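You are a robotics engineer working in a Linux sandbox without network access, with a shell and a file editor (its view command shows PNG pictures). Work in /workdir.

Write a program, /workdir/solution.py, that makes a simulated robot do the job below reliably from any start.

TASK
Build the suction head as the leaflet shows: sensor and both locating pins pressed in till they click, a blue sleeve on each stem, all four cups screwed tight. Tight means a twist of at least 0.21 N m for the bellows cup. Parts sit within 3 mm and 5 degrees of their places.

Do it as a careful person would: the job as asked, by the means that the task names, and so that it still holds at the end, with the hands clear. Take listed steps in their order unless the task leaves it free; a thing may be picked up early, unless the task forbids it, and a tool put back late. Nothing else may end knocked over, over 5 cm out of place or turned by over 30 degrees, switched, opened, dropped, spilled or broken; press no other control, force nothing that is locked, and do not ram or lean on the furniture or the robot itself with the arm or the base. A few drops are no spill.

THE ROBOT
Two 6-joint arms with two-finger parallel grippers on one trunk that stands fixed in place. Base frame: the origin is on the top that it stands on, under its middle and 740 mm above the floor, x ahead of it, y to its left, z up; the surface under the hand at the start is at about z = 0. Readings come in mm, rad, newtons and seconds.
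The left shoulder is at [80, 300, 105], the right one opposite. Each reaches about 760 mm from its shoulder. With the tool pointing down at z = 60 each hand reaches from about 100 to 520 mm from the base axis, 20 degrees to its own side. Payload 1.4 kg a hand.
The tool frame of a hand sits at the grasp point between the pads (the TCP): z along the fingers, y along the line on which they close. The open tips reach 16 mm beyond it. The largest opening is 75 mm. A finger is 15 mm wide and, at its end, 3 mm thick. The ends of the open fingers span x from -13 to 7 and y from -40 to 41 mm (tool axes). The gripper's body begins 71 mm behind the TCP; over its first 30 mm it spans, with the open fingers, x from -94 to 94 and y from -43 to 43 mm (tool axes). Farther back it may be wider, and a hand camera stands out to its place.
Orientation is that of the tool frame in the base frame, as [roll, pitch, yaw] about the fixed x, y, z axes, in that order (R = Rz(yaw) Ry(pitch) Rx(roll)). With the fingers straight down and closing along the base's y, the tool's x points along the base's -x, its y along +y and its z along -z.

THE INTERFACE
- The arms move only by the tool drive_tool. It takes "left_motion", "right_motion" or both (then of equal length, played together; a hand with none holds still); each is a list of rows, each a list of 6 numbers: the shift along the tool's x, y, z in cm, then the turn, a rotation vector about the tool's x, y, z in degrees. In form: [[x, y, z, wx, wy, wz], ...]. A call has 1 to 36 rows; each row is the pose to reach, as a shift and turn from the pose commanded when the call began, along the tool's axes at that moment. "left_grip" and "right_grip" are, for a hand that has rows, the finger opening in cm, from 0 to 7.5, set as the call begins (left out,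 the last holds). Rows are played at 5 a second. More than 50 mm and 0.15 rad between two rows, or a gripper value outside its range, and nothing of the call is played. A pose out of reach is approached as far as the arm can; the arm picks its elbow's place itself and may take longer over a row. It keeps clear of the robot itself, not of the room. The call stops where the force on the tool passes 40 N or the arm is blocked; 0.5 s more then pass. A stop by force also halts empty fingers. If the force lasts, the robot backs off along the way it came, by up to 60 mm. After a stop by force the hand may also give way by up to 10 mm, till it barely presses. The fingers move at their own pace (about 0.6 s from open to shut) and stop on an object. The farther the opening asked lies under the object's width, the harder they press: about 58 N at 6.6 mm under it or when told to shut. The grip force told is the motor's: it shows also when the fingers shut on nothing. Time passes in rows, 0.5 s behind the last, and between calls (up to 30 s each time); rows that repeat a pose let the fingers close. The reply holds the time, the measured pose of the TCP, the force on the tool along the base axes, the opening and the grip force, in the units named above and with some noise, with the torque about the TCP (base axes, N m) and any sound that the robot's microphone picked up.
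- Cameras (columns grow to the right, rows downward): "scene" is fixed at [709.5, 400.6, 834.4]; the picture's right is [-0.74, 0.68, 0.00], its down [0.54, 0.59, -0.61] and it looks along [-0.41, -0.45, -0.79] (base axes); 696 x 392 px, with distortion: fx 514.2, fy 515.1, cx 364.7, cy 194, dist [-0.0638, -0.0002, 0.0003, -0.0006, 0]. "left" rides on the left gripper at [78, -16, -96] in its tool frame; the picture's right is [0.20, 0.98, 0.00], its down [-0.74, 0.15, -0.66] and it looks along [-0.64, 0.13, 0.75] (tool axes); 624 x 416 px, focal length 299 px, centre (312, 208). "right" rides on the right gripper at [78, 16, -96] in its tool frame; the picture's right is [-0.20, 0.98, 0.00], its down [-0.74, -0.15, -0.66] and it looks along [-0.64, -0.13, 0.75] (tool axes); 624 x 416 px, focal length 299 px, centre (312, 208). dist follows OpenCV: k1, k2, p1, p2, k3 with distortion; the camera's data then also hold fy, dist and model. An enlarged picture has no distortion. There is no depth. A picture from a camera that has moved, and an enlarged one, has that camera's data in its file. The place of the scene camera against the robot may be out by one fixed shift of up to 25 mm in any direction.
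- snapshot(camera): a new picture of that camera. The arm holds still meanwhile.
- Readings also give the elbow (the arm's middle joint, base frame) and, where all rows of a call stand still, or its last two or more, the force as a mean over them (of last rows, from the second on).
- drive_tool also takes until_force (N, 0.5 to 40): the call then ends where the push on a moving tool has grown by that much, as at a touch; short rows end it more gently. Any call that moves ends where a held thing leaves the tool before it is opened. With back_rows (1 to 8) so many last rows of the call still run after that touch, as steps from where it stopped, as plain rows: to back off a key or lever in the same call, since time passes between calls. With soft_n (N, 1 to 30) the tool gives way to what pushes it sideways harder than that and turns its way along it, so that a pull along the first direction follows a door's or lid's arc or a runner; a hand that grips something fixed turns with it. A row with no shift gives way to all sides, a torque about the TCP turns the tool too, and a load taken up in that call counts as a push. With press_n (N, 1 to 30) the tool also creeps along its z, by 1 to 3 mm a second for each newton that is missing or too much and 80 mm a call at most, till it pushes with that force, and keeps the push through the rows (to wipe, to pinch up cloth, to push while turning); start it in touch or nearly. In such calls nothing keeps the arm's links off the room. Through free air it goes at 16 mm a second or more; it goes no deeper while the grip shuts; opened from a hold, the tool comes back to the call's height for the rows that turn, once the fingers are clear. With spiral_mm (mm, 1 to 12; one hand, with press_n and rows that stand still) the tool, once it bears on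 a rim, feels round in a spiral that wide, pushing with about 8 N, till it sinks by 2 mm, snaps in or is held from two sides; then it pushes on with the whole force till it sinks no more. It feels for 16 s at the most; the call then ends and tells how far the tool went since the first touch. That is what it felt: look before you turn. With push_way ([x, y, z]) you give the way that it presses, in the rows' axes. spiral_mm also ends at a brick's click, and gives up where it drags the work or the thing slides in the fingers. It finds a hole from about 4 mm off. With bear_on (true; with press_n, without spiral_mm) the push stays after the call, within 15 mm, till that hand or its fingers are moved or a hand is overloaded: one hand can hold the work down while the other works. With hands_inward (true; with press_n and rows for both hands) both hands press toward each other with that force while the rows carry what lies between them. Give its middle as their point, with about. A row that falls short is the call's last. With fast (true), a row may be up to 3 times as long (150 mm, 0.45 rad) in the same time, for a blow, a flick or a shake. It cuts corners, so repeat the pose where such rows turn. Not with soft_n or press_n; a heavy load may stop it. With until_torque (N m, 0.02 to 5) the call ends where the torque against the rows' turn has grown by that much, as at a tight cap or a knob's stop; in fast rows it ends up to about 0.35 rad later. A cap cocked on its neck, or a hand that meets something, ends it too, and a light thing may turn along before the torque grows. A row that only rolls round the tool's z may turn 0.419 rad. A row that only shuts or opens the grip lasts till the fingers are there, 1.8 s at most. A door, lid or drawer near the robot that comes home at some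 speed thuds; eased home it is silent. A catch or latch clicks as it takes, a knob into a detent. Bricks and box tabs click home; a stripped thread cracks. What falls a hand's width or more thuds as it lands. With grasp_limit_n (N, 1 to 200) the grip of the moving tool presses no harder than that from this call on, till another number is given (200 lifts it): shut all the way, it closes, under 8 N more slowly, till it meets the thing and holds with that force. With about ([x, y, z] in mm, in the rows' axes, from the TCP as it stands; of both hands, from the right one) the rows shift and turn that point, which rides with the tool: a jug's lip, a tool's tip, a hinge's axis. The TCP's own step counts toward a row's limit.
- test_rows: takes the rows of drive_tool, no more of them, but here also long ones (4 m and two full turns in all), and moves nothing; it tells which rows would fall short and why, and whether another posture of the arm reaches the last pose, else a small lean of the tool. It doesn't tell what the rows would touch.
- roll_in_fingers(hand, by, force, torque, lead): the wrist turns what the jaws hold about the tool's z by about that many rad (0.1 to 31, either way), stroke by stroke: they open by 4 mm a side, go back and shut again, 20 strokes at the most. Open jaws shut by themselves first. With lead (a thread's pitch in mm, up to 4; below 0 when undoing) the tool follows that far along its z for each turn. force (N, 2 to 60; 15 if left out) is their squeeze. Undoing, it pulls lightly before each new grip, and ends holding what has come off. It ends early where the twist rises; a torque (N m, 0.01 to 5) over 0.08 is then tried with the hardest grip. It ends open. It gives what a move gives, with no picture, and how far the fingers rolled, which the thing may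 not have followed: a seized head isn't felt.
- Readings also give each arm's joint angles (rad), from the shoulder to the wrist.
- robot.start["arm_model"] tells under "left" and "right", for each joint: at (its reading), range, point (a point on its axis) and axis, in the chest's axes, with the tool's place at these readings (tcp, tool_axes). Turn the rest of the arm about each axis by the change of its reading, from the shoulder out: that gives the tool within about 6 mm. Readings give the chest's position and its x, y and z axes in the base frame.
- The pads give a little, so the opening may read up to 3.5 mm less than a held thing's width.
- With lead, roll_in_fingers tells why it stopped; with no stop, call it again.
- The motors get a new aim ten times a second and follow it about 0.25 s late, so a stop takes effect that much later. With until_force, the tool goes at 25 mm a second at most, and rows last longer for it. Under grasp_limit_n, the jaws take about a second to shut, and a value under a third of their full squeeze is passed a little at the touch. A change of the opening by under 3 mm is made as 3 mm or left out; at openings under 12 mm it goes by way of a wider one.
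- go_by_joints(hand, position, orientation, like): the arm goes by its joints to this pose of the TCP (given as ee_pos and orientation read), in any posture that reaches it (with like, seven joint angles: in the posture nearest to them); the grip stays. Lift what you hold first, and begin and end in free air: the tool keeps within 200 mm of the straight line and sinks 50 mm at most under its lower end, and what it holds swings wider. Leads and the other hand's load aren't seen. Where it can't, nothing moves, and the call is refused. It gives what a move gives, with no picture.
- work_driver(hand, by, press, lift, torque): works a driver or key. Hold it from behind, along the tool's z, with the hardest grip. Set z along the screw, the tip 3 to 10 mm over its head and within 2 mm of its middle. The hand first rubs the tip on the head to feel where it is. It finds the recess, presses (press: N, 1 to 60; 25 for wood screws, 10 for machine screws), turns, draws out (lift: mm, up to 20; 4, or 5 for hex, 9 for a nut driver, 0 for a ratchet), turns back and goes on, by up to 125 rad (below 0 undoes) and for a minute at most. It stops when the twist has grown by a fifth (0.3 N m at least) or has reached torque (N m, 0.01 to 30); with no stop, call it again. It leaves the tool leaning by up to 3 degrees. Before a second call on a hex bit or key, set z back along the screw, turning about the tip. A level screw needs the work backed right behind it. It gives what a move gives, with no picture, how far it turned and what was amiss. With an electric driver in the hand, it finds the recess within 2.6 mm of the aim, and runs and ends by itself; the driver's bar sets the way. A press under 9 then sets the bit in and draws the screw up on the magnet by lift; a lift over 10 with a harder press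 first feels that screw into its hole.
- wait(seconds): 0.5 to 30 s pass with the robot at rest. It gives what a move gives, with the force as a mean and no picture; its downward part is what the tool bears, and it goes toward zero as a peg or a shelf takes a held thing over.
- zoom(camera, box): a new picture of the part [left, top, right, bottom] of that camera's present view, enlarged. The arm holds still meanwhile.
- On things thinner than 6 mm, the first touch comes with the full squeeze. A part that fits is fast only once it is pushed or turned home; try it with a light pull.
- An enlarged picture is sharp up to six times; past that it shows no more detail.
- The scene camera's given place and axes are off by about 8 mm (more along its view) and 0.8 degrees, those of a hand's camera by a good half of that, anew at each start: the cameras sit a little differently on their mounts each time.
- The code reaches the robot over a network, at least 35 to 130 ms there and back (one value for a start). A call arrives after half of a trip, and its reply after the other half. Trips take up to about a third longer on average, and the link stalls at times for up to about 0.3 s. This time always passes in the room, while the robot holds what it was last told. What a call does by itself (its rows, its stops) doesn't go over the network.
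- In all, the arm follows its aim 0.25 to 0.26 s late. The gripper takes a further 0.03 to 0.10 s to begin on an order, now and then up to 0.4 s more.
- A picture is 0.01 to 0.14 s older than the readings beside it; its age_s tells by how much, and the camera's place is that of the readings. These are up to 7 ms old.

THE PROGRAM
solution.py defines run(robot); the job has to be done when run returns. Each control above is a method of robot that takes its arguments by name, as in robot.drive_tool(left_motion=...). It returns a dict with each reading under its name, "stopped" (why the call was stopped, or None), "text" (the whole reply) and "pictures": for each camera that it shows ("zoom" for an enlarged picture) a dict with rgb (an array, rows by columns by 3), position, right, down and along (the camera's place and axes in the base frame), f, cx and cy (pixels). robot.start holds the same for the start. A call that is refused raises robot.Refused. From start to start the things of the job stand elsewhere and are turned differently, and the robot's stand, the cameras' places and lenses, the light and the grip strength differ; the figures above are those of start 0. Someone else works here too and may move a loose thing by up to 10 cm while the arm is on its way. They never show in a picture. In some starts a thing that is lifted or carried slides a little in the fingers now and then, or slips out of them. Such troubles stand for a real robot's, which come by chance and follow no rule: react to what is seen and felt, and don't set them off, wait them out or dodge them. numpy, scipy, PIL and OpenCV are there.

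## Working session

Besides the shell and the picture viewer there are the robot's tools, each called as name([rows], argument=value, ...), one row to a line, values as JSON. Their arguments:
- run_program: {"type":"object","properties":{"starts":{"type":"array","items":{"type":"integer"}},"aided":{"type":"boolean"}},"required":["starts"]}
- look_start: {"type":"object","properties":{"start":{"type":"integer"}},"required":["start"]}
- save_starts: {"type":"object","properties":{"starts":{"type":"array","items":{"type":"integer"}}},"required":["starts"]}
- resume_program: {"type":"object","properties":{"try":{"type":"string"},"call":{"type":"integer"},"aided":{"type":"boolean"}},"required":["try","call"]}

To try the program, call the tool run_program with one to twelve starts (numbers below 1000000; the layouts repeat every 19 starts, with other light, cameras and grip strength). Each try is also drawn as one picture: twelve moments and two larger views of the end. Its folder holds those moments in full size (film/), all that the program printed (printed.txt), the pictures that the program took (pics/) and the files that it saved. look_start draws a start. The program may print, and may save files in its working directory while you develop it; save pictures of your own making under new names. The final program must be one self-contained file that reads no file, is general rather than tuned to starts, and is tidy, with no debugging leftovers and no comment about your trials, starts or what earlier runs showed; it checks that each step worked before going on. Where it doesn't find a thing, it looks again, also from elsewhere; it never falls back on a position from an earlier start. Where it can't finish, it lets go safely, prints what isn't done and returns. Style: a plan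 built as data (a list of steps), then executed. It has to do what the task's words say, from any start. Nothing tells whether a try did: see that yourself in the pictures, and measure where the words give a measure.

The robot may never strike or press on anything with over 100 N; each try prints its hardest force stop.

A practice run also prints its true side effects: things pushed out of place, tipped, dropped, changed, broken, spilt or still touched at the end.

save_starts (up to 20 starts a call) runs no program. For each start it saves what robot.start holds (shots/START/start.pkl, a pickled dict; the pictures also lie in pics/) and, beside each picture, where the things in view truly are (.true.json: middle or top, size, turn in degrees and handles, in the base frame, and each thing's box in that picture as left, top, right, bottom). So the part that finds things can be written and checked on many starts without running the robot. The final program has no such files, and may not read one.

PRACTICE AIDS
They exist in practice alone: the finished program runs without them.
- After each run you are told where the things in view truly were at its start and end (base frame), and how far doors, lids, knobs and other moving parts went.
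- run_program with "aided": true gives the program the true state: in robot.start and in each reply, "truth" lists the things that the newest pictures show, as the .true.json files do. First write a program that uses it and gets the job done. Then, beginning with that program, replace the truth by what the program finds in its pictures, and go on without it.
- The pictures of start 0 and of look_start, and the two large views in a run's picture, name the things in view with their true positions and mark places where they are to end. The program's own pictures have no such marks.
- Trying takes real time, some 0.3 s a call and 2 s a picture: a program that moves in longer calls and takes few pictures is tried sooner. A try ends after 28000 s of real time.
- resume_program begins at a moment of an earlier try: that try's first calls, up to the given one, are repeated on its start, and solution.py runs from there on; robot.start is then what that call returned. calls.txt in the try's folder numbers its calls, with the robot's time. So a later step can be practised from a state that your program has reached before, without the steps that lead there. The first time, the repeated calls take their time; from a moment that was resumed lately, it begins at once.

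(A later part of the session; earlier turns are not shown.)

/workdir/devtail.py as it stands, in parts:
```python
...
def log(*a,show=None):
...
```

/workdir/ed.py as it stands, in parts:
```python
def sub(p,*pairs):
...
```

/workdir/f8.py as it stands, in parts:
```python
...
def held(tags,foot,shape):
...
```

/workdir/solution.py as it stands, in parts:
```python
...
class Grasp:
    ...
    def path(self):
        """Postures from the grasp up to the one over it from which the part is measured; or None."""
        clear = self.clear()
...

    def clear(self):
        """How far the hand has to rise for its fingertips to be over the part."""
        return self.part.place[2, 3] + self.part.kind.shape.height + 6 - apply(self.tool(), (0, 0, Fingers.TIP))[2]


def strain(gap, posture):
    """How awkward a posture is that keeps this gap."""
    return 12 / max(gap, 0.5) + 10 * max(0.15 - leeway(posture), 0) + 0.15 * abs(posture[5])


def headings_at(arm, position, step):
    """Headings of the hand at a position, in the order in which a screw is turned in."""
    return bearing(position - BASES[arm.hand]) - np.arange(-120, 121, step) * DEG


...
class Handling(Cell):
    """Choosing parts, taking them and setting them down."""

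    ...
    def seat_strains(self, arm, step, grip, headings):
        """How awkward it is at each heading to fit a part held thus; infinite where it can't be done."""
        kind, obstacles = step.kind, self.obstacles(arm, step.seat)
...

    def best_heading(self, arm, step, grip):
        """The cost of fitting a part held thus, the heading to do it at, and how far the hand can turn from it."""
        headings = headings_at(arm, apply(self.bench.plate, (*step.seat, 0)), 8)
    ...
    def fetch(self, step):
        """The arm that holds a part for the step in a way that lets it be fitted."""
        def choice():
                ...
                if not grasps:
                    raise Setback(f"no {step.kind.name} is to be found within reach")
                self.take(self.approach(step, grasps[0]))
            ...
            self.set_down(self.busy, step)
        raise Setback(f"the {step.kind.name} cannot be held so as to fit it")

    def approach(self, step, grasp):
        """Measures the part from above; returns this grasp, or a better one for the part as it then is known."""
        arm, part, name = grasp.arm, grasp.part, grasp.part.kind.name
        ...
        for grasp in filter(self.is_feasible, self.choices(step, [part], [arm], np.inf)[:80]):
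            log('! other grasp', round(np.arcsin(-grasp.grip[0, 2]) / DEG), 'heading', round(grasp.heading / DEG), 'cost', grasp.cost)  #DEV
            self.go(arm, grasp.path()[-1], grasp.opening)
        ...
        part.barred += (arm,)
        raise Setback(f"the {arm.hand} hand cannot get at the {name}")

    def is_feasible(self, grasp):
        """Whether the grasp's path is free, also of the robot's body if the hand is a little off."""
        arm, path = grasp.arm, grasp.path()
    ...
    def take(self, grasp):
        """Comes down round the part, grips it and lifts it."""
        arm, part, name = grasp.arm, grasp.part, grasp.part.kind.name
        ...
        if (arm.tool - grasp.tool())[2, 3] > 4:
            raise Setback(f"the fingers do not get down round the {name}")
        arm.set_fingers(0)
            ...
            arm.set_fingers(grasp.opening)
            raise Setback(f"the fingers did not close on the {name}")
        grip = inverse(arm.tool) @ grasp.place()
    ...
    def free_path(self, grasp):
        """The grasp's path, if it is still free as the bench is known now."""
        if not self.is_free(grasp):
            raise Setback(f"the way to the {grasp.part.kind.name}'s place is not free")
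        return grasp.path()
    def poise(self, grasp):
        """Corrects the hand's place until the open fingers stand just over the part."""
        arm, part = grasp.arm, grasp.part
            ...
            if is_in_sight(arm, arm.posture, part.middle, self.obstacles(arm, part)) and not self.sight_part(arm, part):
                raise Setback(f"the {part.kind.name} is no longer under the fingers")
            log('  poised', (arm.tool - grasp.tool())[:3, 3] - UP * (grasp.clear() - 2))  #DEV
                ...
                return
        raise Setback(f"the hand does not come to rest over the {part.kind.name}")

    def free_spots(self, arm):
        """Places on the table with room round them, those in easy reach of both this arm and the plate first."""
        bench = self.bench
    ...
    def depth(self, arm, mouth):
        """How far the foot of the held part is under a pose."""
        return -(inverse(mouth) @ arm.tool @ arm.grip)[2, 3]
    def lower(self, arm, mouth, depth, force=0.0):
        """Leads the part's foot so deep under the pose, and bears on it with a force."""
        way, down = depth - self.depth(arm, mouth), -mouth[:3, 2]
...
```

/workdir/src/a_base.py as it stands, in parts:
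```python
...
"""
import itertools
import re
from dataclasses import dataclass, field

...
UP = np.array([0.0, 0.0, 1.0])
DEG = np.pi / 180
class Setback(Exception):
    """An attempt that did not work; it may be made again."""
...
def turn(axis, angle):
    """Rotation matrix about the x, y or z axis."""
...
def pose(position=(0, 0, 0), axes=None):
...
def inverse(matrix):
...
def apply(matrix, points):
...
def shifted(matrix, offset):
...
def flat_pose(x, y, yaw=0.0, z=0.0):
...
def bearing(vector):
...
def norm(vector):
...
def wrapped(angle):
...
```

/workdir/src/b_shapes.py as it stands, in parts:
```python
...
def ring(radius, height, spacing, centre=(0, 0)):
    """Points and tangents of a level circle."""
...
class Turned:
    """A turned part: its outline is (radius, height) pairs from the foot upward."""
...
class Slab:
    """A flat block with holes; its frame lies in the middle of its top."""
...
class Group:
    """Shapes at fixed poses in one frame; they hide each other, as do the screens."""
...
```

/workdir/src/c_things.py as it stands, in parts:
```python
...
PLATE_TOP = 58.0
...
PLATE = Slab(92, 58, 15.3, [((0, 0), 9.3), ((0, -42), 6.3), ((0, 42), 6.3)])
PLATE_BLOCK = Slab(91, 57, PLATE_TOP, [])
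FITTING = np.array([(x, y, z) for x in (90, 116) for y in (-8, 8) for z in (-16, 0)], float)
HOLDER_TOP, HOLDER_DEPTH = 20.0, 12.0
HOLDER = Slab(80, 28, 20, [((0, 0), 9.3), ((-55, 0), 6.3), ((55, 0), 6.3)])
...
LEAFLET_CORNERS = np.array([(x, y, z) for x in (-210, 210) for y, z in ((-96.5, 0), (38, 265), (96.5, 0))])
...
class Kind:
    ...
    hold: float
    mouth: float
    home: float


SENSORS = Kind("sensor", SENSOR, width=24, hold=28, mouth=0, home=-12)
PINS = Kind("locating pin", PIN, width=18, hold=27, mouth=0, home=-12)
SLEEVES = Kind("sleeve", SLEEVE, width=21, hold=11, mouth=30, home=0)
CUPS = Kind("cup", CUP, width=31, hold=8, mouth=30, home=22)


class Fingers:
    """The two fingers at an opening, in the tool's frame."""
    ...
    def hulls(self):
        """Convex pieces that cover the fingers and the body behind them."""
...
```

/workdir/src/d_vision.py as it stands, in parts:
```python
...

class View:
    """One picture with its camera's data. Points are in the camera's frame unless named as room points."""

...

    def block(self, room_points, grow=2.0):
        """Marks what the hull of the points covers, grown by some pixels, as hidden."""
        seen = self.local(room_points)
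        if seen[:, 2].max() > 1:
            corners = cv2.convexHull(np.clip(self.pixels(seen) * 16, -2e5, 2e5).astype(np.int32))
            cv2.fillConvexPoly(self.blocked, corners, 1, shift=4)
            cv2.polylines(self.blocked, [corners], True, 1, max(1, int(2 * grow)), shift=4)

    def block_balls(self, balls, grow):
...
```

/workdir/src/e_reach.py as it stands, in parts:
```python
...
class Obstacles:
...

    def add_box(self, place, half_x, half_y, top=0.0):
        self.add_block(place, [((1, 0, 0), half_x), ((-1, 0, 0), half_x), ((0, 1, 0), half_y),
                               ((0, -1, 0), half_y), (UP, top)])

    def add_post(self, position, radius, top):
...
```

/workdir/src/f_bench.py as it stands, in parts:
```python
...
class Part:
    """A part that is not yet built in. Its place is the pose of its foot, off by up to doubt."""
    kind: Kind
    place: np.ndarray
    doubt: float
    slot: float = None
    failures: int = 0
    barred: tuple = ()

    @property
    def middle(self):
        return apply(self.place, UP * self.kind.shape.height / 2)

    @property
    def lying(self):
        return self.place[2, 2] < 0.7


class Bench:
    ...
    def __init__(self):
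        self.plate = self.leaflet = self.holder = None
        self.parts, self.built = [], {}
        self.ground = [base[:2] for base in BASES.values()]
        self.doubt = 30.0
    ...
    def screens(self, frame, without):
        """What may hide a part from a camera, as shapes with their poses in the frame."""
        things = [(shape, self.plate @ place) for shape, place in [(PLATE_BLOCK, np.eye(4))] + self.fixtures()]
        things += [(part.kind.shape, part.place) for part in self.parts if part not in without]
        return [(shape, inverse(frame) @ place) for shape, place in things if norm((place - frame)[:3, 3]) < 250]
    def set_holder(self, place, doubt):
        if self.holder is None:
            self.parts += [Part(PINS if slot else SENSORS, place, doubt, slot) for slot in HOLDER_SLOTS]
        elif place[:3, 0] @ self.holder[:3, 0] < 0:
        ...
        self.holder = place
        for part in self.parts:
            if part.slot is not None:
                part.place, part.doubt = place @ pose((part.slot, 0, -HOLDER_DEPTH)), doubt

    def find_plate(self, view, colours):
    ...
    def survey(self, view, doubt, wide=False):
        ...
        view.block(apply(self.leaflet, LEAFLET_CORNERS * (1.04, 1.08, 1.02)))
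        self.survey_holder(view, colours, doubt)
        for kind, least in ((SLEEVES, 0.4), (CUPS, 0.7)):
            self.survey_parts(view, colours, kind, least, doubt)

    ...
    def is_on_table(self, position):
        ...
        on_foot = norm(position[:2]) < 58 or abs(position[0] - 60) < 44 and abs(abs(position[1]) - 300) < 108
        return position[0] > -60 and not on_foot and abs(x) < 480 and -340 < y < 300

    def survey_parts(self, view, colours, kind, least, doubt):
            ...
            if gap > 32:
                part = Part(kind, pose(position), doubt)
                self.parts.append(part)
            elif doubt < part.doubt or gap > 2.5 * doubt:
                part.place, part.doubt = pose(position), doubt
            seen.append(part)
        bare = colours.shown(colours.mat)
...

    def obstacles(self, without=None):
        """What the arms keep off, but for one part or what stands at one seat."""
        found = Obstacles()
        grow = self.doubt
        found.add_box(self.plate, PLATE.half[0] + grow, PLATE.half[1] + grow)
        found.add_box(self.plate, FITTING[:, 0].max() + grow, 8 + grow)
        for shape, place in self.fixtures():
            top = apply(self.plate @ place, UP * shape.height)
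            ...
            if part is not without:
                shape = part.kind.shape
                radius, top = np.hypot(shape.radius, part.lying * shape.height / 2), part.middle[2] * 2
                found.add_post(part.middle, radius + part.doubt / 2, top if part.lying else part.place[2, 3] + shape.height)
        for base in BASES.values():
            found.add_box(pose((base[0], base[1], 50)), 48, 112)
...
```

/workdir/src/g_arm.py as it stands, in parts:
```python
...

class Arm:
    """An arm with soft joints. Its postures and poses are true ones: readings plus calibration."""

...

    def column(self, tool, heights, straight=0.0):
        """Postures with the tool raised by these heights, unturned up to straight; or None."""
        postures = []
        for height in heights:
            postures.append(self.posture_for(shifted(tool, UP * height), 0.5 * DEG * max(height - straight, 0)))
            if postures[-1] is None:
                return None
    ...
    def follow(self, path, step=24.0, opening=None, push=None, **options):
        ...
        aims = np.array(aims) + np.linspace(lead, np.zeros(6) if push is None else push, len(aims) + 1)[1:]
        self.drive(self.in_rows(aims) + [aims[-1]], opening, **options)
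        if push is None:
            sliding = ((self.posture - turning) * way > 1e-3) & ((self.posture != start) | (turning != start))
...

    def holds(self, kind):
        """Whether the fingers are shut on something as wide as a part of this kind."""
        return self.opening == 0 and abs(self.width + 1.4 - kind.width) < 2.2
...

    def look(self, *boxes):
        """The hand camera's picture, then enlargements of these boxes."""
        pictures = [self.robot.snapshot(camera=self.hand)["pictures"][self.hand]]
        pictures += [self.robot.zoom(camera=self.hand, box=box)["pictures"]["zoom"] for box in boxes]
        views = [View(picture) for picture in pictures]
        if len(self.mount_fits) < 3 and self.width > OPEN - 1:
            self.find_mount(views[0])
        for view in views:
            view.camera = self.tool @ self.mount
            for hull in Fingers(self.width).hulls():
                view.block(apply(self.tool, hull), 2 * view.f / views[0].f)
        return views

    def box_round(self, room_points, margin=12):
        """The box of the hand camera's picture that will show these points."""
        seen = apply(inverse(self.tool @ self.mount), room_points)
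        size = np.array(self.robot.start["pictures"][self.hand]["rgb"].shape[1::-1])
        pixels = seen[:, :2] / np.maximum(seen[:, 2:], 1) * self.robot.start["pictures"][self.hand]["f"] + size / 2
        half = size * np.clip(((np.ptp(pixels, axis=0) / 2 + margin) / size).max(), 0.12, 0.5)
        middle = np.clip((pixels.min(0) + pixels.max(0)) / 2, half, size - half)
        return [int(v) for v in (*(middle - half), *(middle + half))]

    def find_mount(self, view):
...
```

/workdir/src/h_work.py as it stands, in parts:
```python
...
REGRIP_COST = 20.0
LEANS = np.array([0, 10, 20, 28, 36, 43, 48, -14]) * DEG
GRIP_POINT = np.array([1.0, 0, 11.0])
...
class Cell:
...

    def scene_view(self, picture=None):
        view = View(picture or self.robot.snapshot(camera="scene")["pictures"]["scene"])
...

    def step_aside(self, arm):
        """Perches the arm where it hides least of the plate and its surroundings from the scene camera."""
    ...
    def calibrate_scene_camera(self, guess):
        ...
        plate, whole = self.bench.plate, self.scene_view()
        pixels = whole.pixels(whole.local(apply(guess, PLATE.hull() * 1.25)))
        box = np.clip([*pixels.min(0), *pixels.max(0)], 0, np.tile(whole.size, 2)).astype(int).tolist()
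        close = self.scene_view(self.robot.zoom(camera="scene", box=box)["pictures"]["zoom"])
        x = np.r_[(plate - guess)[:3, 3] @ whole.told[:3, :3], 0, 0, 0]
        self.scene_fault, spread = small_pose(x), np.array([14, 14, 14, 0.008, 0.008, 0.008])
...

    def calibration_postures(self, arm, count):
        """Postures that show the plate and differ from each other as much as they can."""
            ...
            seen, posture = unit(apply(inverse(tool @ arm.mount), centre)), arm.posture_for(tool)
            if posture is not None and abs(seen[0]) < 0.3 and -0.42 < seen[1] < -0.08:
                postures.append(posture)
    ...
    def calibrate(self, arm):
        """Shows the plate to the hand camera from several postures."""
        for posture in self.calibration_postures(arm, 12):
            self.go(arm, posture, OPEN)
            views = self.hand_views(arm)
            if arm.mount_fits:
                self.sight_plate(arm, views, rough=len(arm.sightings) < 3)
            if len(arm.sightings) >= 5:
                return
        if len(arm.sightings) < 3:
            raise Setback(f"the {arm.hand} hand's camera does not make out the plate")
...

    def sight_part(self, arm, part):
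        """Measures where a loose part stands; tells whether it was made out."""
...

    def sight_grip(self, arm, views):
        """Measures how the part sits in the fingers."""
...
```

View /workdir/v/a.png

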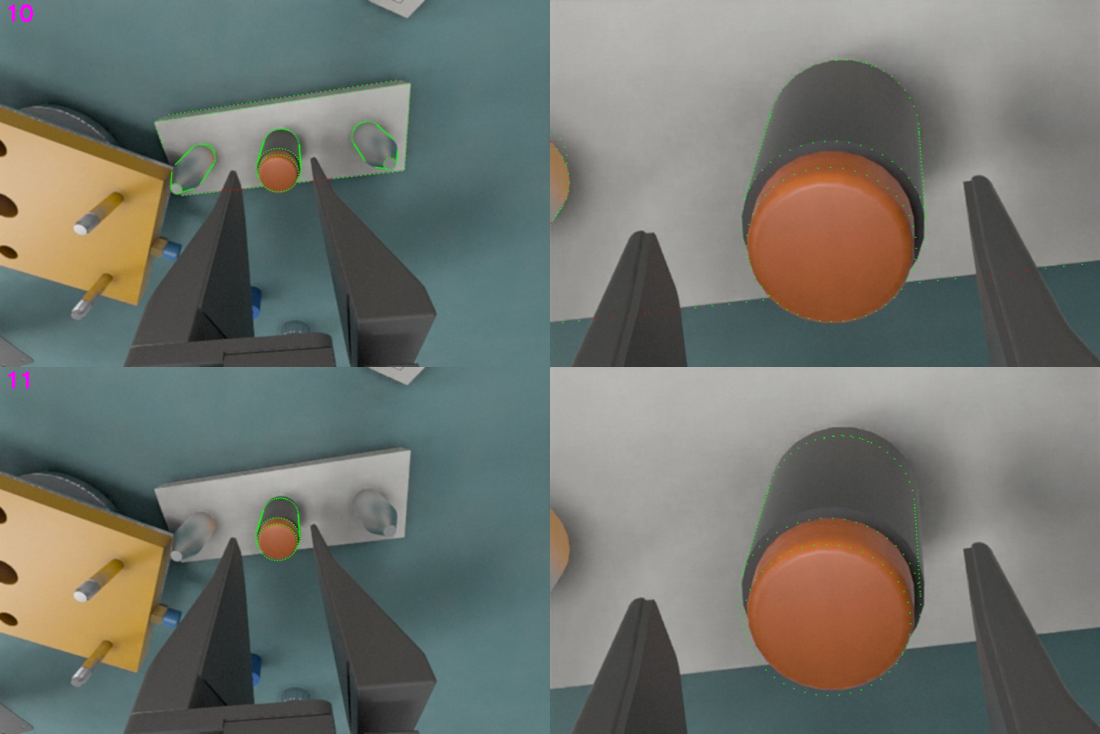

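```bash
cd /workdir && cp -r src src_018 && python - <<'E'
from ed import sub
# ---- things
sub('c_things.py','''PLATE_BLOCK = Slab(91, 57, PLATE_TOP, [])
''','''PLATE_BLOCK = Slab(91, 57, 19, [])
FLANGE = Turned([(50, 0), (50, 10), (36, 10.01), (36, 39)], rings=[], flanks=[])
''','''    mouth: float
    home: float

''','''    mouth: float
    home: float

    def resting(self, spot, heading=0.0, tip=0.0):
        """The pose of such a part that rests with its middle over the spot, tipped toward the heading."""
        axes, (radii, heights) = turn("z", heading) @ turn("y", tip), self.shape.outline.T
        lowest = (heights * np.cos(tip) - radii * abs(np.sin(tip))).min()
        return pose(spot - axes[:, 2] * (1, 1, 0) * self.shape.height / 2 - UP * lowest, axes)

''')
sub('e_reach.py','''    def add_box(self, place, half_x, half_y, top=0.0):
        self.add_block(place, [((1, 0, 0), half_x), ((-1, 0, 0), half_x), ((0, 1, 0), half_y),
                               ((0, -1, 0), half_y), (UP, top)])
''','''    def add_box(self, place, half_x, half_y, depth=99.0):
        """The place is that of the middle of its top."""
        self.add_block(place, [((1, 0, 0), half_x), ((-1, 0, 0), half_x), ((0, 1, 0), half_y),
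                               ((0, -1, 0), half_y), (UP, 0), (-UP, depth)])
''')
# ---- arm
sub('g_arm.py','''    def column(self, tool, heights, straight=0.0):
        """Postures with the tool raised by these heights, unturned up to straight; or None."""
        postures = []
        for height in heights:
            postures.append(self.posture_for(shifted(tool, UP * height), 0.5 * DEG * max(height - straight, 0)))
''','''    def column(self, tool, heights, straight=0.0, slant=(0, 0, 0)):
        """Postures with the tool raised by these heights, unturned up to straight; or None."""
        postures = []
        for height in heights:
            postures.append(self.posture_for(shifted(tool, way_up(height, slant)), 0.5 * DEG * max(height - straight, 0)))
''','''class Arm:
''','''def way_up(height, slant):
    """A shift to this height, which goes aside by the slant for each of the first 30 mm."""
    return UP * height + np.multiply(slant, min(height, 30))


class Arm:
''','''        self.drive(self.in_rows(aims) + [aims[-1]], opening, **options)
''','''        aims = np.clip(aims, LOWEST + [0, 0, -0.05, 0.004, 0.004, 0.004], HIGHEST - 0.004)
        self.drive(self.in_rows(aims) + [aims[-1]], opening, **options)
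''','''    def holds(self, kind):
''','''    @property
    def is_empty(self):
        return self.opening > 0 or self.width < 5

    def holds(self, kind):
''')
# ---- bench
sub('f_bench.py','''    """A part that is not yet built in. Its place is the pose of its foot, off by up to doubt."""
    kind: Kind
    place: np.ndarray
    doubt: float
    slot: float = None
    failures: int = 0
    barred: tuple = ()

    @property
    def middle(self):
        return apply(self.place, UP * self.kind.shape.height / 2)

    @property
    def lying(self):
        return self.place[2, 2] < 0.7
''','''    """A part that is not yet built in. It rests on the spot, which is off by up to doubt."""
    kind: Kind
    spot: np.ndarray
    doubt: float
    heading: float = 0.0
    tip: float = 0.0
    slot: float = None
    failures: int = 0
    barred: tuple = ()

    @property
    def place(self):
        return self.kind.resting(self.spot, self.heading, self.tip)

    @property
    def middle(self):
        return apply(self.place, UP * self.kind.shape.height / 2)

    @property
    def top(self):
        return 2 * self.middle[2] - self.spot[2]

    @property
    def lying(self):
        return np.sin(self.tip) > 0.5

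    def hull(self):
        return apply(self.place, self.kind.shape.hull())
''','''        self.parts, self.built = [], {}
''','''        self.parts, self.built, self.fallen = [], {}, []
''','''        things = [(shape, self.plate @ place) for shape, place in [(PLATE_BLOCK, np.eye(4))] + self.fixtures()]
''','''        body = [(PLATE_BLOCK, np.eye(4)), (FLANGE, pose(-UP * PLATE_TOP))]
        things = [(shape, self.plate @ place) for shape, place in body + self.fixtures()]
''','''Part(PINS if slot else SENSORS, place, doubt, slot)''','''Part(PINS if slot else SENSORS, place[:3, 3], doubt, slot=slot)''',
'''                part.place, part.doubt = place @ pose((part.slot, 0, -HOLDER_DEPTH)), doubt
''','''                part.spot, part.doubt = apply(place, (part.slot, 0, -HOLDER_DEPTH)), doubt
''','''        for part in self.parts:
            if part.slot is not None:
                view.block(apply(part.place, part.kind.shape.hull() * (1.4, 1.4, 1.05)))
''','''
    def block_parts(self, view, parts):
        for part in parts:
            view.block(apply(part.place, part.kind.shape.hull() * (1.4, 1.4, 1.05)))
''','''        self.survey_holder(view, colours, doubt)
''','''        self.survey_holder(view, colours, doubt)
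        self.block_parts(view, [part for part in self.parts if part.kind in (SENSORS, PINS) or part.tip])
''','''        return position[0] > -60 and not on_foot and abs(x) < 480 and -340 < y < 300
''','''        taken = [(self.plate, (50, 50)), (self.leaflet, (205, 90)), (self.holder, HOLDER.half + 6)]
        covered = any((np.abs(apply(inverse(at), position)[:2]) < half).all() for at, half in taken if at is not None)
        return position[0] > -60 and not on_foot and not covered and abs(x) < 480 and -340 < y < 300
''','''                part = Part(kind, pose(position), doubt)
''','''                part = Part(kind, position, doubt)
''','''            elif doubt < part.doubt or gap > 2.5 * doubt:
                part.place, part.doubt = pose(position), doubt
''','''            elif not part.tip and (doubt < part.doubt or gap > 2.5 * doubt):
                part.spot, part.doubt = position, doubt
''','''        found.add_box(self.plate, PLATE.half[0] + grow, PLATE.half[1] + grow)
        found.add_box(self.plate, FITTING[:, 0].max() + grow, 8 + grow)
''','''        found.add_box(self.plate, PLATE.half[0] + grow, PLATE.half[1] + grow, 20)
        found.add_box(self.plate, FITTING[:, 0].max() + grow, 8 + grow, 20)
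        found.add_post(self.plate[:3, 3], FLANGE.radius, FLANGE.height)
''','''                shape = part.kind.shape
                radius, top = np.hypot(shape.radius, part.lying * shape.height / 2), part.middle[2] * 2
                found.add_post(part.middle, radius + part.doubt / 2, top if part.lying else part.place[2, 3] + shape.height)
''','''                shape = part.kind.shape
                for height in np.linspace(3, shape.height - 3, 5) if part.lying else [0]:
                    found.add_post(apply(part.place, UP * height), shape.radius + part.doubt / 2, part.top)
''','''    def obstacles(self, without=None):
''','''    def unknown_things(self, view):
        """Spots on the table and on the plate where the view shows something that is not known to be there."""
        colours = Colours(view)
        self.block_parts(view, self.parts)
        for shape, place in self.fixtures():
            view.block(apply(self.plate @ place, shape.hull() * (1.25, 1.25, 1.03)))
        top = apply(self.plate, PLATE.corners * 0.97)
        on_plate = colours.shown(1 - colours.orange) * view.covered_by(top)
        self.block_plate(view)
        view.block(apply(self.leaflet, LEAFLET_CORNERS * (1.02, 1.04, 1.02)))
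        view.block(apply(self.holder, HOLDER.hull() * 1.05))
        found = []
        for level, odd, least in ((0.0, colours.shown(1 - colours.mat), 0.4), (PLATE_TOP, on_plate, 0.3)):
            marks = [(odd, np.vstack([ring(r, level + 9, 4)[0] for r in (3, 7)]), 1.0), (odd, ring(42, level + 9, 10)[0], -1.5)]
            for spot, score in peaks(view, marks, self.plate[:2, 3], 120 if level else 540, least):
                inside = (np.abs(apply(inverse(self.plate), spot)[:2]) < PLATE.half).all()
                if inside if level else self.is_on_table(spot):
                    found.append((score, spot + UP * level))
        return [spot for _, spot in sorted(found, key=lambda pair: -pair[0])]

    def obstacles(self, without=None):
''')
sub('d_vision.py','''    def block(self, room_points, grow=2.0):
        """Marks what the hull of the points covers, grown by some pixels, as hidden."""
        seen = self.local(room_points)
        if seen[:, 2].max() > 1:
            corners = cv2.convexHull(np.clip(self.pixels(seen) * 16, -2e5, 2e5).astype(np.int32))
            cv2.fillConvexPoly(self.blocked, corners, 1, shift=4)
            cv2.polylines(self.blocked, [corners], True, 1, max(1, int(2 * grow)), shift=4)
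''','''    def covered_by(self, room_points, grow=0.0):
        """Which pixels the hull of the points covers, grown by some pixels."""
        seen, mask = self.local(room_points), np.zeros_like(self.blocked)
        if seen[:, 2].max() > 1:
            corners = cv2.convexHull(np.clip(self.pixels(seen) * 16, -2e5, 2e5).astype(np.int32))
            cv2.fillConvexPoly(mask, corners, 1, shift=4)
            cv2.polylines(mask, [corners], True, 1, max(1, int(2 * grow)), shift=4)
        return mask

    def block(self, room_points, grow=2.0):
        self.blocked |= self.covered_by(room_points, grow)

    def box_round(self, room_points, margin=12):
        """The box of the picture that shows these points."""
        pixels = self.pixels(self.local(room_points))
        half = self.size * np.clip(((np.ptp(pixels, axis=0) / 2 + margin) / self.size).max(), 0.1, 0.5)
        middle = np.clip((pixels.min(0) + pixels.max(0)) / 2, half, self.size - half)
        return [int(v) for v in (*(middle - half), *(middle + half))]
''')
sub('g_arm.py','''    def look(self, *boxes):
        """The hand camera's picture, then enlargements of these boxes."""
        pictures = [self.robot.snapshot(camera=self.hand)["pictures"][self.hand]]
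        pictures += [self.robot.zoom(camera=self.hand, box=box)["pictures"]["zoom"] for box in boxes]
        views = [View(picture) for picture in pictures]
        if len(self.mount_fits) < 3 and self.width > OPEN - 1:
            self.find_mount(views[0])
        for view in views:
            view.camera = self.tool @ self.mount
            for hull in Fingers(self.width).hulls():
                view.block(apply(self.tool, hull), 2 * view.f / views[0].f)
        return views

    def box_round(self, room_points, margin=12):
        """The box of the hand camera's picture that will show these points."""
        seen = apply(inverse(self.tool @ self.mount), room_points)
        size = np.array(self.robot.start["pictures"][self.hand]["rgb"].shape[1::-1])
        pixels = seen[:, :2] / np.maximum(seen[:, 2:], 1) * self.robot.start["pictures"][self.hand]["f"] + size / 2
        half = size * np.clip(((np.ptp(pixels, axis=0) / 2 + margin) / size).max(), 0.12, 0.5)
        middle = np.clip((pixels.min(0) + pixels.max(0)) / 2, half, size - half)
        return [int(v) for v in (*(middle - half), *(middle + half))]
''','''    def look(self, box=None):
        """The hand camera's picture, or an enlargement of a box of it."""
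        view = View(picture_from(self.robot, self.hand, box))
        if box is None and len(self.mount_fits) < 3 and self.width > OPEN - 1:
            self.find_mount(view)
        view.camera = self.tool @ self.mount
        for hull in Fingers(self.width).hulls():
            view.block(apply(self.tool, hull), view.f / 150)
        return view
''')
sub('d_vision.py','''class View:
''','''def picture_from(robot, camera, box=None):
    if box is None:
        return robot.snapshot(camera=camera)["pictures"][camera]
    return robot.zoom(camera=camera, box=box)["pictures"]["zoom"]


class View:
''')
E
sed -n '/# -- looking round/,/def step_aside/p' src/h_work.py | head -5 >/dev/null; python - <<'E'
import re
p='/workdir/src/h_work.py';s=open(p).read()
a=s.index('    def scene_view(');b=s.index('    def step_aside(')
s=s[:a]+'''    def scene_view(self, box=None):
        view = View(picture_from(self.robot, "scene", box))
        view.camera = view.told @ self.scene_fault
        self.block_robot(view, self.arms, 5)
        return view

    def hand_view(self, arm, box=None):
        view = arm.look(box)
        self.block_robot(view, [other for other in self.arms if other is not arm], 8)
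        return view

    def hand_views(self, arm, points, margin=12):
        """The hand camera's whole picture, and an enlargement of the part that shows the points."""
        whole = self.hand_view(arm)
        return [whole, self.hand_view(arm, whole.box_round(points, margin))]

    def survey_from_above(self):
        view = self.scene_view()
        self.find_fallen(view, self.scene_view, 7.0)
        self.bench.survey(view, 7.0, wide=True)

    def survey_by_hand(self, arm, view):
        if arm.held:
            view.block(apply(arm.tool @ arm.grip, arm.held.kind.shape.hull() * 1.2))
        self.find_fallen(view, lambda box: self.hand_view(arm, box), 4.0)
        self.bench.survey(view, 5.0)

    def find_fallen(self, view, enlarge, doubt):
        """Has a closer look at whatever in the view may be a part that has fallen."""
        bench, blocked = self.bench, view.blocked.copy()
        for spot in bench.unknown_things(view)[:4] if bench.fallen else ():
            close = enlarge(view.box_round(spot + Slab(50, 50, -30, []).hull()))
            for kind in bench.fallen:
                part = bench.recognised(close, kind, spot, doubt)
                if part is not None:
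                    bench.fallen.remove(kind)
                    bench.parts.append(part)
                    break
            if not bench.fallen:
                break
        view.blocked = blocked

    def search(self, wanted):
        """Looks over the bench from more and more places until wanted() gives something; returns that, or None."""
        for arm in sorted(self.arms, key=lambda a: (not a.sightings, a is not self.busy)):
            with suppress(Setback):
                self.calibrate(arm)
                for posture in self.perches(arm) + self.plate_postures(arm, 3):
                    with suppress(Setback):
                        self.go(arm, posture, OPEN)
                    self.survey_from_above()
                    self.survey_by_hand(arm, self.hand_view(arm))
                    found = wanted()
                    if found:
                        return found
        return None

    def get_ready(self):
        """Finds the plate, calibrates the arm nearer to it and the scene camera, and surveys the bench."""
        for arm in self.arms * 2:
            view = self.scene_view()
            if self.bench.find_plate(view, Colours(view)):
                break
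            arm.follow([self.homes[arm]])
        else:
            raise Setback("the plate and the leaflet are not to be seen")
        main, other = sorted(self.arms, key=lambda arm: norm(self.bench.plate[:3, 3] - BASES[arm.hand]))
        guess = self.bench.plate
        self.go(other, self.homes[other])
        self.calibrate(main)
        self.bench.doubt = 0.0
        with suppress(Setback):
            self.step_aside(main)
        self.calibrate_scene_camera(guess)
        self.survey_from_above()

'''+s[b:]
a=s.index('    def sight_part(');b=s.index('    def sight_grip(')
s=s[:a]+'''    def sight_holder(self, views, reach):
        """Measures where the holder stands; tells whether it was made out."""
        bench, camera = self.bench, views[0].camera
        expected = inverse(camera) @ shifted(bench.holder, UP * (HOLDER_TOP - bench.holder[2, 3]))
        stock = [part for part in bench.parts if part.slot is not None]
        group = Group([(HOLDER, np.eye(4))] + [(part.kind.shape, pose((part.slot, 0, -HOLDER_DEPTH))) for part in stock],
                      bench.screens(bench.holder, stock))
        fit = find_edges(views[:1], group, lambda x: expected @ flat_pose(x[0], x[1], x[3], x[2]), np.zeros(4),
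                         np.array([reach, reach, 1.2, 0.08]), grid((reach, 1), (reach, 1), (3, 3), (0.004 * reach, 0.02)),
                         shows=lambda points: apply(camera, points)[:, 2] > 0)
        log('  holder', fit.x, fit.share, fit.count, show=(views, group, fit))  #DEV
        if fit.share > 0.4:
            bench.set_holder(camera @ fit.place, 2.0)
        return fit.share > 0.4

    def sight_part(self, arm, part):
        """Measures where a loose part rests; tells whether it was made out."""
        def place_of(x):
            return inverse(views[0].camera) @ part.kind.resting(spot + x[:3], part.heading + x[3], part.tip)

        views, reach = self.hand_views(arm, part.hull(), 12 + 2 * part.doubt), 4 + 2.5 * part.doubt
        made_out = part.slot is None or self.sight_holder(views, reach)
        if made_out:
            shape = Group([(part.kind.shape, np.eye(4))], self.bench.screens(part.place, [part]))
            if part.slot is None:
                spot, low = np.r_[part.spot[:2], PLATE_TOP * (part.spot[2] > 30)], -9
                trials = grid((reach, 0.6), (reach, 0.6), (2, 2), (0.1 * part.lying, 0.05))
            else:
                spot, low, reach, trials = part.spot, HOLDER_TOP - 2, 1.0, grid(0, 0, 0, 0)
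            fit = find_edges(views, shape, place_of, np.zeros(4), np.array([reach, reach, 0.6, 0.1 * part.lying + 1e-4]),
                             trials, shows=lambda points: apply(views[0].camera, points)[:, 2] > low)
            log('  part', part.kind.name, part.spot, part.tip, fit.x, fit.share, fit.count, show=(views, shape, fit))  #DEV
            made_out = fit.share > 0.48 and fit.count > 30
        if made_out:
            part.spot, part.heading, part.doubt = spot + fit.x[:3], part.heading + fit.x[3], 1.0
        self.survey_by_hand(arm, views[0])
        return made_out

'''+s[b:]
open(p,'w').write(s)
import sys;sys.path.insert(0,'/workdir')
from ed import sub
sub('a_base.py','from dataclasses import dataclass, field','from contextlib import suppress\nfrom dataclasses import dataclass')
sub('h_work.py','''        pixels = whole.pixels(whole.local(apply(guess, PLATE.hull() * 1.25)))
        box = np.clip([*pixels.min(0), *pixels.max(0)], 0, np.tile(whole.size, 2)).astype(int).tolist()
        close = self.scene_view(self.robot.zoom(camera="scene", box=box)["pictures"]["zoom"])
''','''        close = self.scene_view(whole.box_round(apply(guess, PLATE.hull()), 8))
''','def calibration_postures(self','def plate_postures(self','''            if posture is not None and abs(seen[0]) < 0.3''','''            if posture is not None and leeway(posture) > 0.1 and abs(seen[0]) < 0.3''',
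'''        """Shows the plate to the hand camera from several postures."""
        for posture in self.calibration_postures(arm, 12):
            self.go(arm, posture, OPEN)
            views = self.hand_views(arm)
            if arm.mount_fits:
                self.sight_plate(arm, views, rough=len(arm.sightings) < 3)
            if len(arm.sightings) >= 5:
                return
''','''        """Shows the plate to the hand camera from several postures, unless that has been done."""
        for posture in self.plate_postures(arm, 12) if len(arm.sightings) < 3 else ():
            with suppress(Setback):
                self.go(arm, posture, OPEN)
                view = self.hand_view(arm)
                if arm.mount_fits:
                    self.sight_plate(arm, [view], rough=len(arm.sightings) < 3)
            if len(arm.sightings) >= 5:
                return
''','[0, 10, 20, 28, 36, 43, 48, -14]','[0, 10, 20, 28, 36, 43, 48, -14, -26]')
sub('f_bench.py','''    def obstacles(self, without=None):
''','''    def recognised(self, view, kind, spot, doubt):
        """The part of this kind that the view shows resting near the spot in whatever way, or None."""
        def tried(heading, tip):
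            def place_of(x):
                return inverse(view.camera) @ kind.resting(spot + x[:3], heading + x[3], tip)

            shape = Group([(kind.shape, np.eye(4))], self.screens(kind.resting(spot, heading, tip), ()))
            turning = 0.11 if tip == np.pi / 2 else 1e-4
            fit = find_edges([view], shape, place_of, np.zeros(4), np.array([25, 25, 1, turning]),
                             grid((24, 1), (24, 1), 0, (turning, 0.1)), (6, 4, 3, 2), keep=1)
            tried.log.append((fit.share, fit.count, heading + fit.x[3], tip, shape, fit))  #DEV
            return fit.share * (fit.count > 40), Part(kind, spot + fit.x[:3], doubt, heading + fit.x[3], tip)

        tried.log = []  #DEV
        ways = [(0.0, 0.0)] + [(0.0, np.pi)] * (kind is CUPS) + [(k * np.pi / 10, np.pi / 2) for k in range(20)]
        share, part = max((tried(*way) for way in ways), key=lambda pair: pair[0])
        tried.log.sort(key=lambda e: -e[0]); log('! recognised', kind.name, part.spot.round(), [(round(float(e[0]), 2), e[1], round(e[2] / DEG), round(e[3] / DEG)) for e in tried.log[:4]], show=([view], *tried.log[0][4:]))  #DEV
        return part if share > 0.5 else None

    def obstacles(self, without=None):
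''')
E
cat > src/i_job.py <<'E'


# ---------------------------------------------------------------- taking parts and setting them down

@dataclass
class Grasp:
    """A way to hold a part where it rests: its pose in the tool's frame, and how it is turned on the bench."""
    arm: Arm
    part: Part
    grip: np.ndarray
    heading: float
    tip: float
    slant: float = 0.0
    opening: float = 0.0
    cost: float = 0.0

    def place(self):
        heading = self.part.heading + np.pi * (self.tip < 0) if self.part.lying else self.heading
        return self.part.kind.resting(self.part.spot, heading, self.tip)

    def aside(self):
        return self.slant * turn("z", self.heading)[:, 0]

    def tool(self, height=0.0):
        """The tool's pose at a height on its way to the part."""
        return shifted(self.place() @ inverse(self.grip), way_up(height, self.aside()))

    def clear(self):
        """How far the hand has to rise for its fingertips to be over the part."""
        return self.part.top + 6 - apply(self.tool(), (0, 0, Fingers.TIP))[2]

    def path(self):
        """Postures from the grasp up to the one over it from which the part is measured; or None."""
        clear = self.clear()
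        over = max(FLOOR + 14 + Fingers.TIP - self.tool()[2, 3], clear + 3)
        return self.arm.column(self.tool(), (0, clear / 2, clear, (clear + over) / 2, over), clear - 2, self.aside())

    def lifts_freely(self, obstacles):
        """Whether the part gets no nearer to anything on its way up than it is where it rests."""
        shape = self.part.kind.shape
        axis = apply(self.place(), np.linspace(0.6 * shape.radius, shape.height - 0.6 * shape.radius, 3)[:, None] * UP)
        ways = np.array([way_up(height, self.aside()) for height in range(0, 72, 4)])
        gaps = obstacles.distance(axis + ways[:, None], 40.0).min(1) - shape.radius
        return gaps.min() > min(gaps[0] - 0.5, 2)


def lean_of(grip):
    return np.arctan2(grip[2, 0], -grip[2, 2])


def strain(gap, posture):
    """How awkward a posture is that keeps this gap."""
    return 12 / max(gap, 0.5) + 10 * max(0.15 - leeway(posture), 0) + 0.15 * abs(posture[5])


def headings_at(arm, position, step):
    """Headings of the hand at a position, in the order in which a screw is turned in."""
    return bearing(position - BASES[arm.hand]) - np.arange(-132, 133, step) * DEG


def attitudes(arm, part, step):
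    """The headings from which a part may be taken, each with the angle by which it is tipped that way."""
    if part.lying:
        return [(part.heading, np.pi / 2), (part.heading + np.pi, -np.pi / 2)]
    return [(heading, part.tip) for heading in headings_at(arm, part.spot, step)]


def is_in_sight(arm, posture, point, obstacles):
    eye = (arm.tool_in(posture) @ arm.mount)[:3, 3]
    return obstacles.distance(np.linspace(point, eye, 20)[1:], 20.0).min() > 0


def rated(grasp, obstacles):
    """The grasp with the opening that suits it and its cost, or None if there is no room for it."""
    arm, part, path = grasp.arm, grasp.part, grasp.path()
    for play in (14, 8) if path is not None else ():
        gap = obstacles.clearance(arm, np.array(path), arm.carried(part.kind.width + play)).min()
        if gap > 1.5 and grasp.lifts_freely(obstacles):
            blind = [not is_in_sight(arm, posture, part.middle, obstacles) for posture in (path[2], path[-1])]
            grasp.cost = strain(gap, path[0]) + 6 / play + 4 * blind[0] + 12 * blind[1] + 2 * abs(grasp.slant)
            grasp.opening = part.kind.width + play
            return grasp
    return None


class Handling(Cell):
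    """Choosing parts, taking them and setting them down."""

    def seat_strains(self, arm, step, grip, headings):
        """How awkward it is at each heading to fit a part held thus; infinite where it can't be done."""
        kind, obstacles = step.kind, self.obstacles(arm, step.seat)
        position, balls = apply(self.bench.plate, (*step.seat, kind.home)), arm.carried(kind.width + PLAY)
        rise, strains = kind.mouth - kind.home + HOVER + 6, []
        for heading in headings:
            tool = pose(position, turn("z", heading)) @ inverse(grip)
            path = arm.column(tool, (0, rise, rise + 25), straight=rise)
            gap = -1 if path is None else obstacles.clearance(arm, np.array(path), balls[balls[:, 3] > 2.5]).min()
            blind = gap > 3 and not is_in_sight(arm, path[1], position + UP * (rise - 3), obstacles)
            strains.append(strain(gap, path[1]) + 2 * blind if gap > 3 else np.inf)
        return np.array(strains)

    def best_heading(self, arm, step, grip):
        """The cost of fitting a part held thus, the heading to do it at, and how far the hand can turn from it."""
        headings = headings_at(arm, apply(self.bench.plate, (*step.seat, 0)), 8)
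        strains = self.seat_strains(arm, step, grip, headings)
        if step.kind is not CUPS:
            return strains.min(), headings[strains.argmin()], 0.0
        spans = [(first, last) for first, last in itertools.combinations(range(len(headings)), 2)
                 if 4 <= last - first <= 18]
        costs = [strains[first:last + 1].max() + 30 / (last - first) for first, last in spans]
        first, last = spans[int(np.argmin(costs))]
        return min(costs), headings[first], headings[first] - headings[last]

    def fitting_costs(self, step):
        """A function that gives the cost of fitting the step's part with an arm and a lean."""
        @functools.lru_cache(None)
        def cost(arm, lean):
            fitting = self.best_heading(arm, step, grip_for(step.kind, lean))[0]
            return min(fitting, REGRIP_COST) + 10 * abs(wrapped(lean)) + 4 * (not arm.sightings)

        return cost

    def choices(self, parts, arms, fitting, thorough=False):
        """Grasps on the parts, the best first; they may call for setting the part down.

        A thorough choice has more headings and slanted ways, and leaves out no costly ones.
        """
        options = []
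        for arm, part in itertools.product(arms, parts):
            if norm((part.spot - BASES[arm.hand])[:2]) > 720 or arm in part.barred:
                continue
            obstacles = self.obstacles(arm, part)
            slants = (0, 0.6, -0.6, 1.3, -1.3) if thorough and part.slot is None else (0,)
            for lean, (heading, tip) in itertools.product(LEANS, attitudes(arm, part, 6 if thorough else 12)):
                least = fitting(arm, lean + tip) + 3 * part.failures
                if thorough or least < min((option.cost for option in options), default=np.inf):
                    grip = grip_for(part.kind, lean + tip)
                    for grasp in filter(None, (rated(Grasp(arm, part, grip, heading, tip, s), obstacles) for s in slants)):
                        grasp.cost += least
                        options.append(grasp)
                        if grasp.cost < least + 3:
                            break
        return sorted(options, key=lambda grasp: grasp.cost)

    def choose(self, step):
        """The best grasp for the step, or None. A part that lies on the plate comes first."""
        parts, fitting = [part for part in self.bench.parts if part.kind is step.kind], self.fitting_costs(step)
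        for group in ([part for part in parts if part.spot[2] > 30], parts):
            options = self.choices(group, self.arms, fitting)
            if not options or options[0].cost > 13:
                options = self.choices(group, self.arms, fitting, thorough=True)
            if options:
                return options[0]
        return None

    def fetch(self, step):
        """The arm that holds a part for the step in a way that lets it be fitted."""
        for _ in range(4):
            if not (self.busy and self.busy.held):
                self.survey_from_above()
                grasp = self.choose(step) or self.search(lambda: self.choose(step))
                if grasp is None:
                    raise Setback(f"no {step.kind.name} is to be found within reach")
                self.take(self.approach(step, grasp))
            if self.best_heading(self.busy, step, self.busy.grip)[0] < np.inf:
                return self.busy
            self.set_down(self.busy, step)
        raise Setback(f"the {step.kind.name} cannot be held so as to fit it")

    def approach(self, step, grasp):
        """Measures the part from above; returns this grasp, or a better one for the part as it then is known."""
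        arm, part, name = grasp.arm, grasp.part, grasp.part.kind.name
        log(name, arm.hand, part.spot.round(), 'lean', round(lean_of(grasp.grip) / DEG), 'tip', round(grasp.tip / DEG), 'slant', grasp.slant, 'heading', round(grasp.heading / DEG), 'cost', grasp.cost)  #DEV
        part.failures += 1
        self.calibrate(arm)
        self.go(arm, self.free_path(grasp)[-1], grasp.opening)
        if not self.sight_part(arm, part) and not (part in self.bench.parts and self.sight_part(arm, part)):
            self.look_again(arm, part)
            raise Setback(f"the {name} is not as it was")
        if self.is_feasible(grasp):
            return grasp
        for grasp in filter(self.is_feasible, self.choices([part], [arm], self.fitting_costs(step), True)[:150]):
            log('! other grasp', round(lean_of(grasp.grip) / DEG), 'heading', round(grasp.heading / DEG), 'slant', grasp.slant, 'cost', grasp.cost)  #DEV
            self.go(arm, grasp.path()[-1], grasp.opening)
            return grasp
        part.barred += (arm,)
        raise Setback(f"the {arm.hand} hand cannot get at the {name}")

    def look_again(self, arm, part):
        """Finds out whether a part that was not made out rests in another way than was thought."""
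        bench = self.bench
        if part in bench.parts and part.slot is None:
            bench.parts.remove(part)
            view = self.hand_views(arm, part.spot + Slab(50, 50, -30, []).hull())[1]
            found = bench.recognised(view, part.kind, np.r_[part.spot[:2], PLATE_TOP * (part.spot[2] > 30)], 3.0)
            if found is not None:
                part.spot, part.heading, part.tip, part.doubt = found.spot, found.heading, found.tip, found.doubt
            if found is not None or part.kind in (SLEEVES, CUPS) and not part.tip:
                bench.parts.append(part)
            else:
                bench.fallen.append(part.kind)

    def is_free(self, grasp):
        arm, path = grasp.arm, grasp.path()
        obstacles = self.obstacles(arm, grasp.part)
        return (path is not None and grasp.lifts_freely(obstacles)
                and obstacles.clearance(arm, np.array(path), arm.carried(grasp.opening)).min() > 0.5)

    def is_feasible(self, grasp):
        """Whether the grasp's path is free, also of the robot's body if the hand is a little off."""
        if not self.is_free(grasp):
            return False
        arm = grasp.arm
        near = [arm.posture_for(shifted(grasp.tool(), 4 * turn("z", k * np.pi / 2)[:, 0] - 3 * UP)) for k in range(4)]
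        return arm.is_let_through(grasp.path()[::-1] + [posture for posture in near if posture is not None])

    def free_path(self, grasp):
        """The grasp's path, if it is still free as the bench is known now."""
        if not self.is_free(grasp):
            raise Setback(f"the way to the {grasp.part.kind.name}'s place is not free")
        return grasp.path()

    def poise(self, grasp):
        """Corrects the hand's place until the open fingers stand just over the part."""
        arm, part = grasp.arm, grasp.part
        for attempt in range(5):
            self.free_path(grasp)
            arm.ease_onto(grasp.tool(grasp.clear() - 2))
            if is_in_sight(arm, arm.posture, part.middle, self.obstacles(arm, part)) and not self.sight_part(arm, part):
                raise Setback(f"the {part.kind.name} is no longer under the fingers")
            log('  poised', (arm.tool - grasp.tool(grasp.clear() - 2))[:3, 3])  #DEV
            if norm((grasp.tool(grasp.clear() - 2) - arm.tool)[:2, 3]) < 1.5 + 0.4 * attempt:
                return
        raise Setback(f"the hand does not come to rest over the {part.kind.name}")

    def take(self, grasp):
        """Comes down round the part, grips it and lifts it."""
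        arm, part, name = grasp.arm, grasp.part, grasp.part.kind.name
        self.poise(grasp)
        path = self.free_path(grasp)
        try:
            arm.follow([arm.reach(grasp.tool(height)) for height in np.linspace(grasp.clear() - 6, 0, 5)], step=6)
            log('  down', (arm.tool - grasp.tool())[:3, 3], arm.force)  #DEV
            if (arm.tool - grasp.tool())[2, 3] > 4:
                raise Setback(f"the fingers do not get down round the {name}")
            arm.set_fingers(0)
            log('  closed', arm.width, arm.force)  #DEV
            if not arm.holds(part.kind):
                arm.set_fingers(grasp.opening)
                raise Setback(f"the fingers did not close on the {name}")
            grip = inverse(arm.tool) @ grasp.place()
            arm.held, arm.grip = part, shifted(grip, (0, -apply(grip, UP * part.kind.hold)[1], 0))
            arm.taken_with = arm.grip
            self.bench.parts.remove(part)
            self.bench.ground.append(part.spot[:2])
        finally:
            if grasp.slant:
                arm.follow(path[1:-1], step=8)
        self.rise(arm)

    def free_spots(self, arm):
        """Places on the table with room round them, those in easy reach of both this arm and the plate first."""
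        bench = self.bench
        fitter = min(BASES.values(), key=lambda base: norm(bench.plate[:3, 3] - base))
        table = cv2.convexHull(np.float32(bench.ground + [bench.plate[:2, 3]] + [p.spot[:2] for p in bench.parts]))
        spots = apply(bench.plate, patch(360, 210, -PLATE_TOP, 40))
        room = self.obstacles(arm).distance(spots + 25 * UP, 110.0)
        inside = np.array([cv2.pointPolygonTest(table, tuple(spot[:2]), True) for spot in spots])
        cost = np.abs(norm(spots - fitter) - 370) + 0.3 * norm(spots - BASES[arm.hand]) - 2 * room
        return [spots[k] for k in cost.argsort() if room[k] > 45 and inside[k] > 0]

    def ways_to_set_down(self, arm):
        """Grasps that set the held part on the table, upright if it can be, the easiest of each spot first.

        A sleeve or a cup may be let go a little tipped; it then falls into place.
        """
        kind, lean, obstacles = arm.held.kind, lean_of(arm.grip), self.obstacles(arm)
        tips = np.array([0, 10, -10, 18, -18, 90, -90, 74, -74] if kind in (SLEEVES, CUPS) else [0, 90, -90]) * DEG
        spots = self.free_spots(arm)[:24]
        for tip, spot in itertools.product(tips[np.abs(wrapped(lean - tips) - 3 * DEG) < 50 * DEG], spots):
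            options = []
            for heading in headings_at(arm, spot, 12):
                part = Part(kind, spot, 4.0, heading + np.pi * (tip < 0), np.pi / 2 * (abs(tip) > 1), None, arm.held.failures - 1)
                options.append(rated(Grasp(arm, part, arm.grip, heading, tip), obstacles))
            yield from sorted(filter(None, options), key=lambda grasp: grasp.cost)[:None if abs(tip) > 1 else 1]

    def set_down(self, arm, step=None):
        """Sets the held part on the table, so that it can be taken with a better grip for the step."""
        def is_gain(grasp):
            again = self.choices([grasp.part], self.arms, fitting)
            return bool(again) and (again[0].cost < REGRIP_COST + 3 * grasp.part.failures
                                    or abs(lean_of(again[0].grip)) < abs(lean_of(arm.grip)) - 20 * DEG)

        fitting = step and self.fitting_costs(step)
        grasp = next((grasp for grasp in self.ways_to_set_down(arm) if step is None or is_gain(grasp)), None)
        if grasp is None:
            raise Setback(f"there is no place to set the {arm.held.kind.name} down")
        log('! set down', grasp.part.spot, 'heading', round(grasp.heading / DEG), 'tip', round(grasp.tip / DEG))  #DEV
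        self.go(arm, grasp.path()[-1])
        views = self.hand_views(arm, apply(arm.tool @ arm.grip, arm.held.kind.shape.hull()))
        self.survey_by_hand(arm, views[0])
        self.sight_grip(arm, views)
        grasp.grip = arm.grip
        self.free_path(grasp)
        arm.ease_onto(grasp.tool(8))
        self.lower(arm, pose(grasp.place()[:3, 3]), 0.5, force=2.5)
        self.let_go(arm)
        self.bench.parts.append(grasp.part)
        self.rise(arm)

    def depth(self, arm, mouth):
        """How far the foot of the held part is under a pose."""
        return -(inverse(mouth) @ arm.tool @ arm.grip)[2, 3]

    def lower(self, arm, mouth, depth, force=0.0):
        """Leads the part's foot so deep under the pose, and bears on it with a force."""
        way, down = depth - self.depth(arm, mouth), -mouth[:3, 2]
        path = [arm.reach(shifted(arm.tool, down * part)) for part in np.linspace(0, way, 2 + int(abs(way) / 6))[1:]]
        arm.follow(path, step=3, push=arm.lead_for(arm.grip[:3, 3], down * force))
        log('  lowered', depth, force, (inverse(mouth) @ arm.tool @ arm.grip)[:3, 3], (inverse(mouth) @ arm.tool @ arm.grip)[:2, 2] / DEG, arm.force, arm.heard)  #DEV

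    def let_go(self, arm):
        arm.relax()
        arm.set_fingers(arm.held.kind.width + PLAY)
        arm.held = None
E
python - <<'E'
from ed import sub
sub('a_base.py','import itertools\n','import functools\nimport itertools\n')
E
```

```text
(no output)
```

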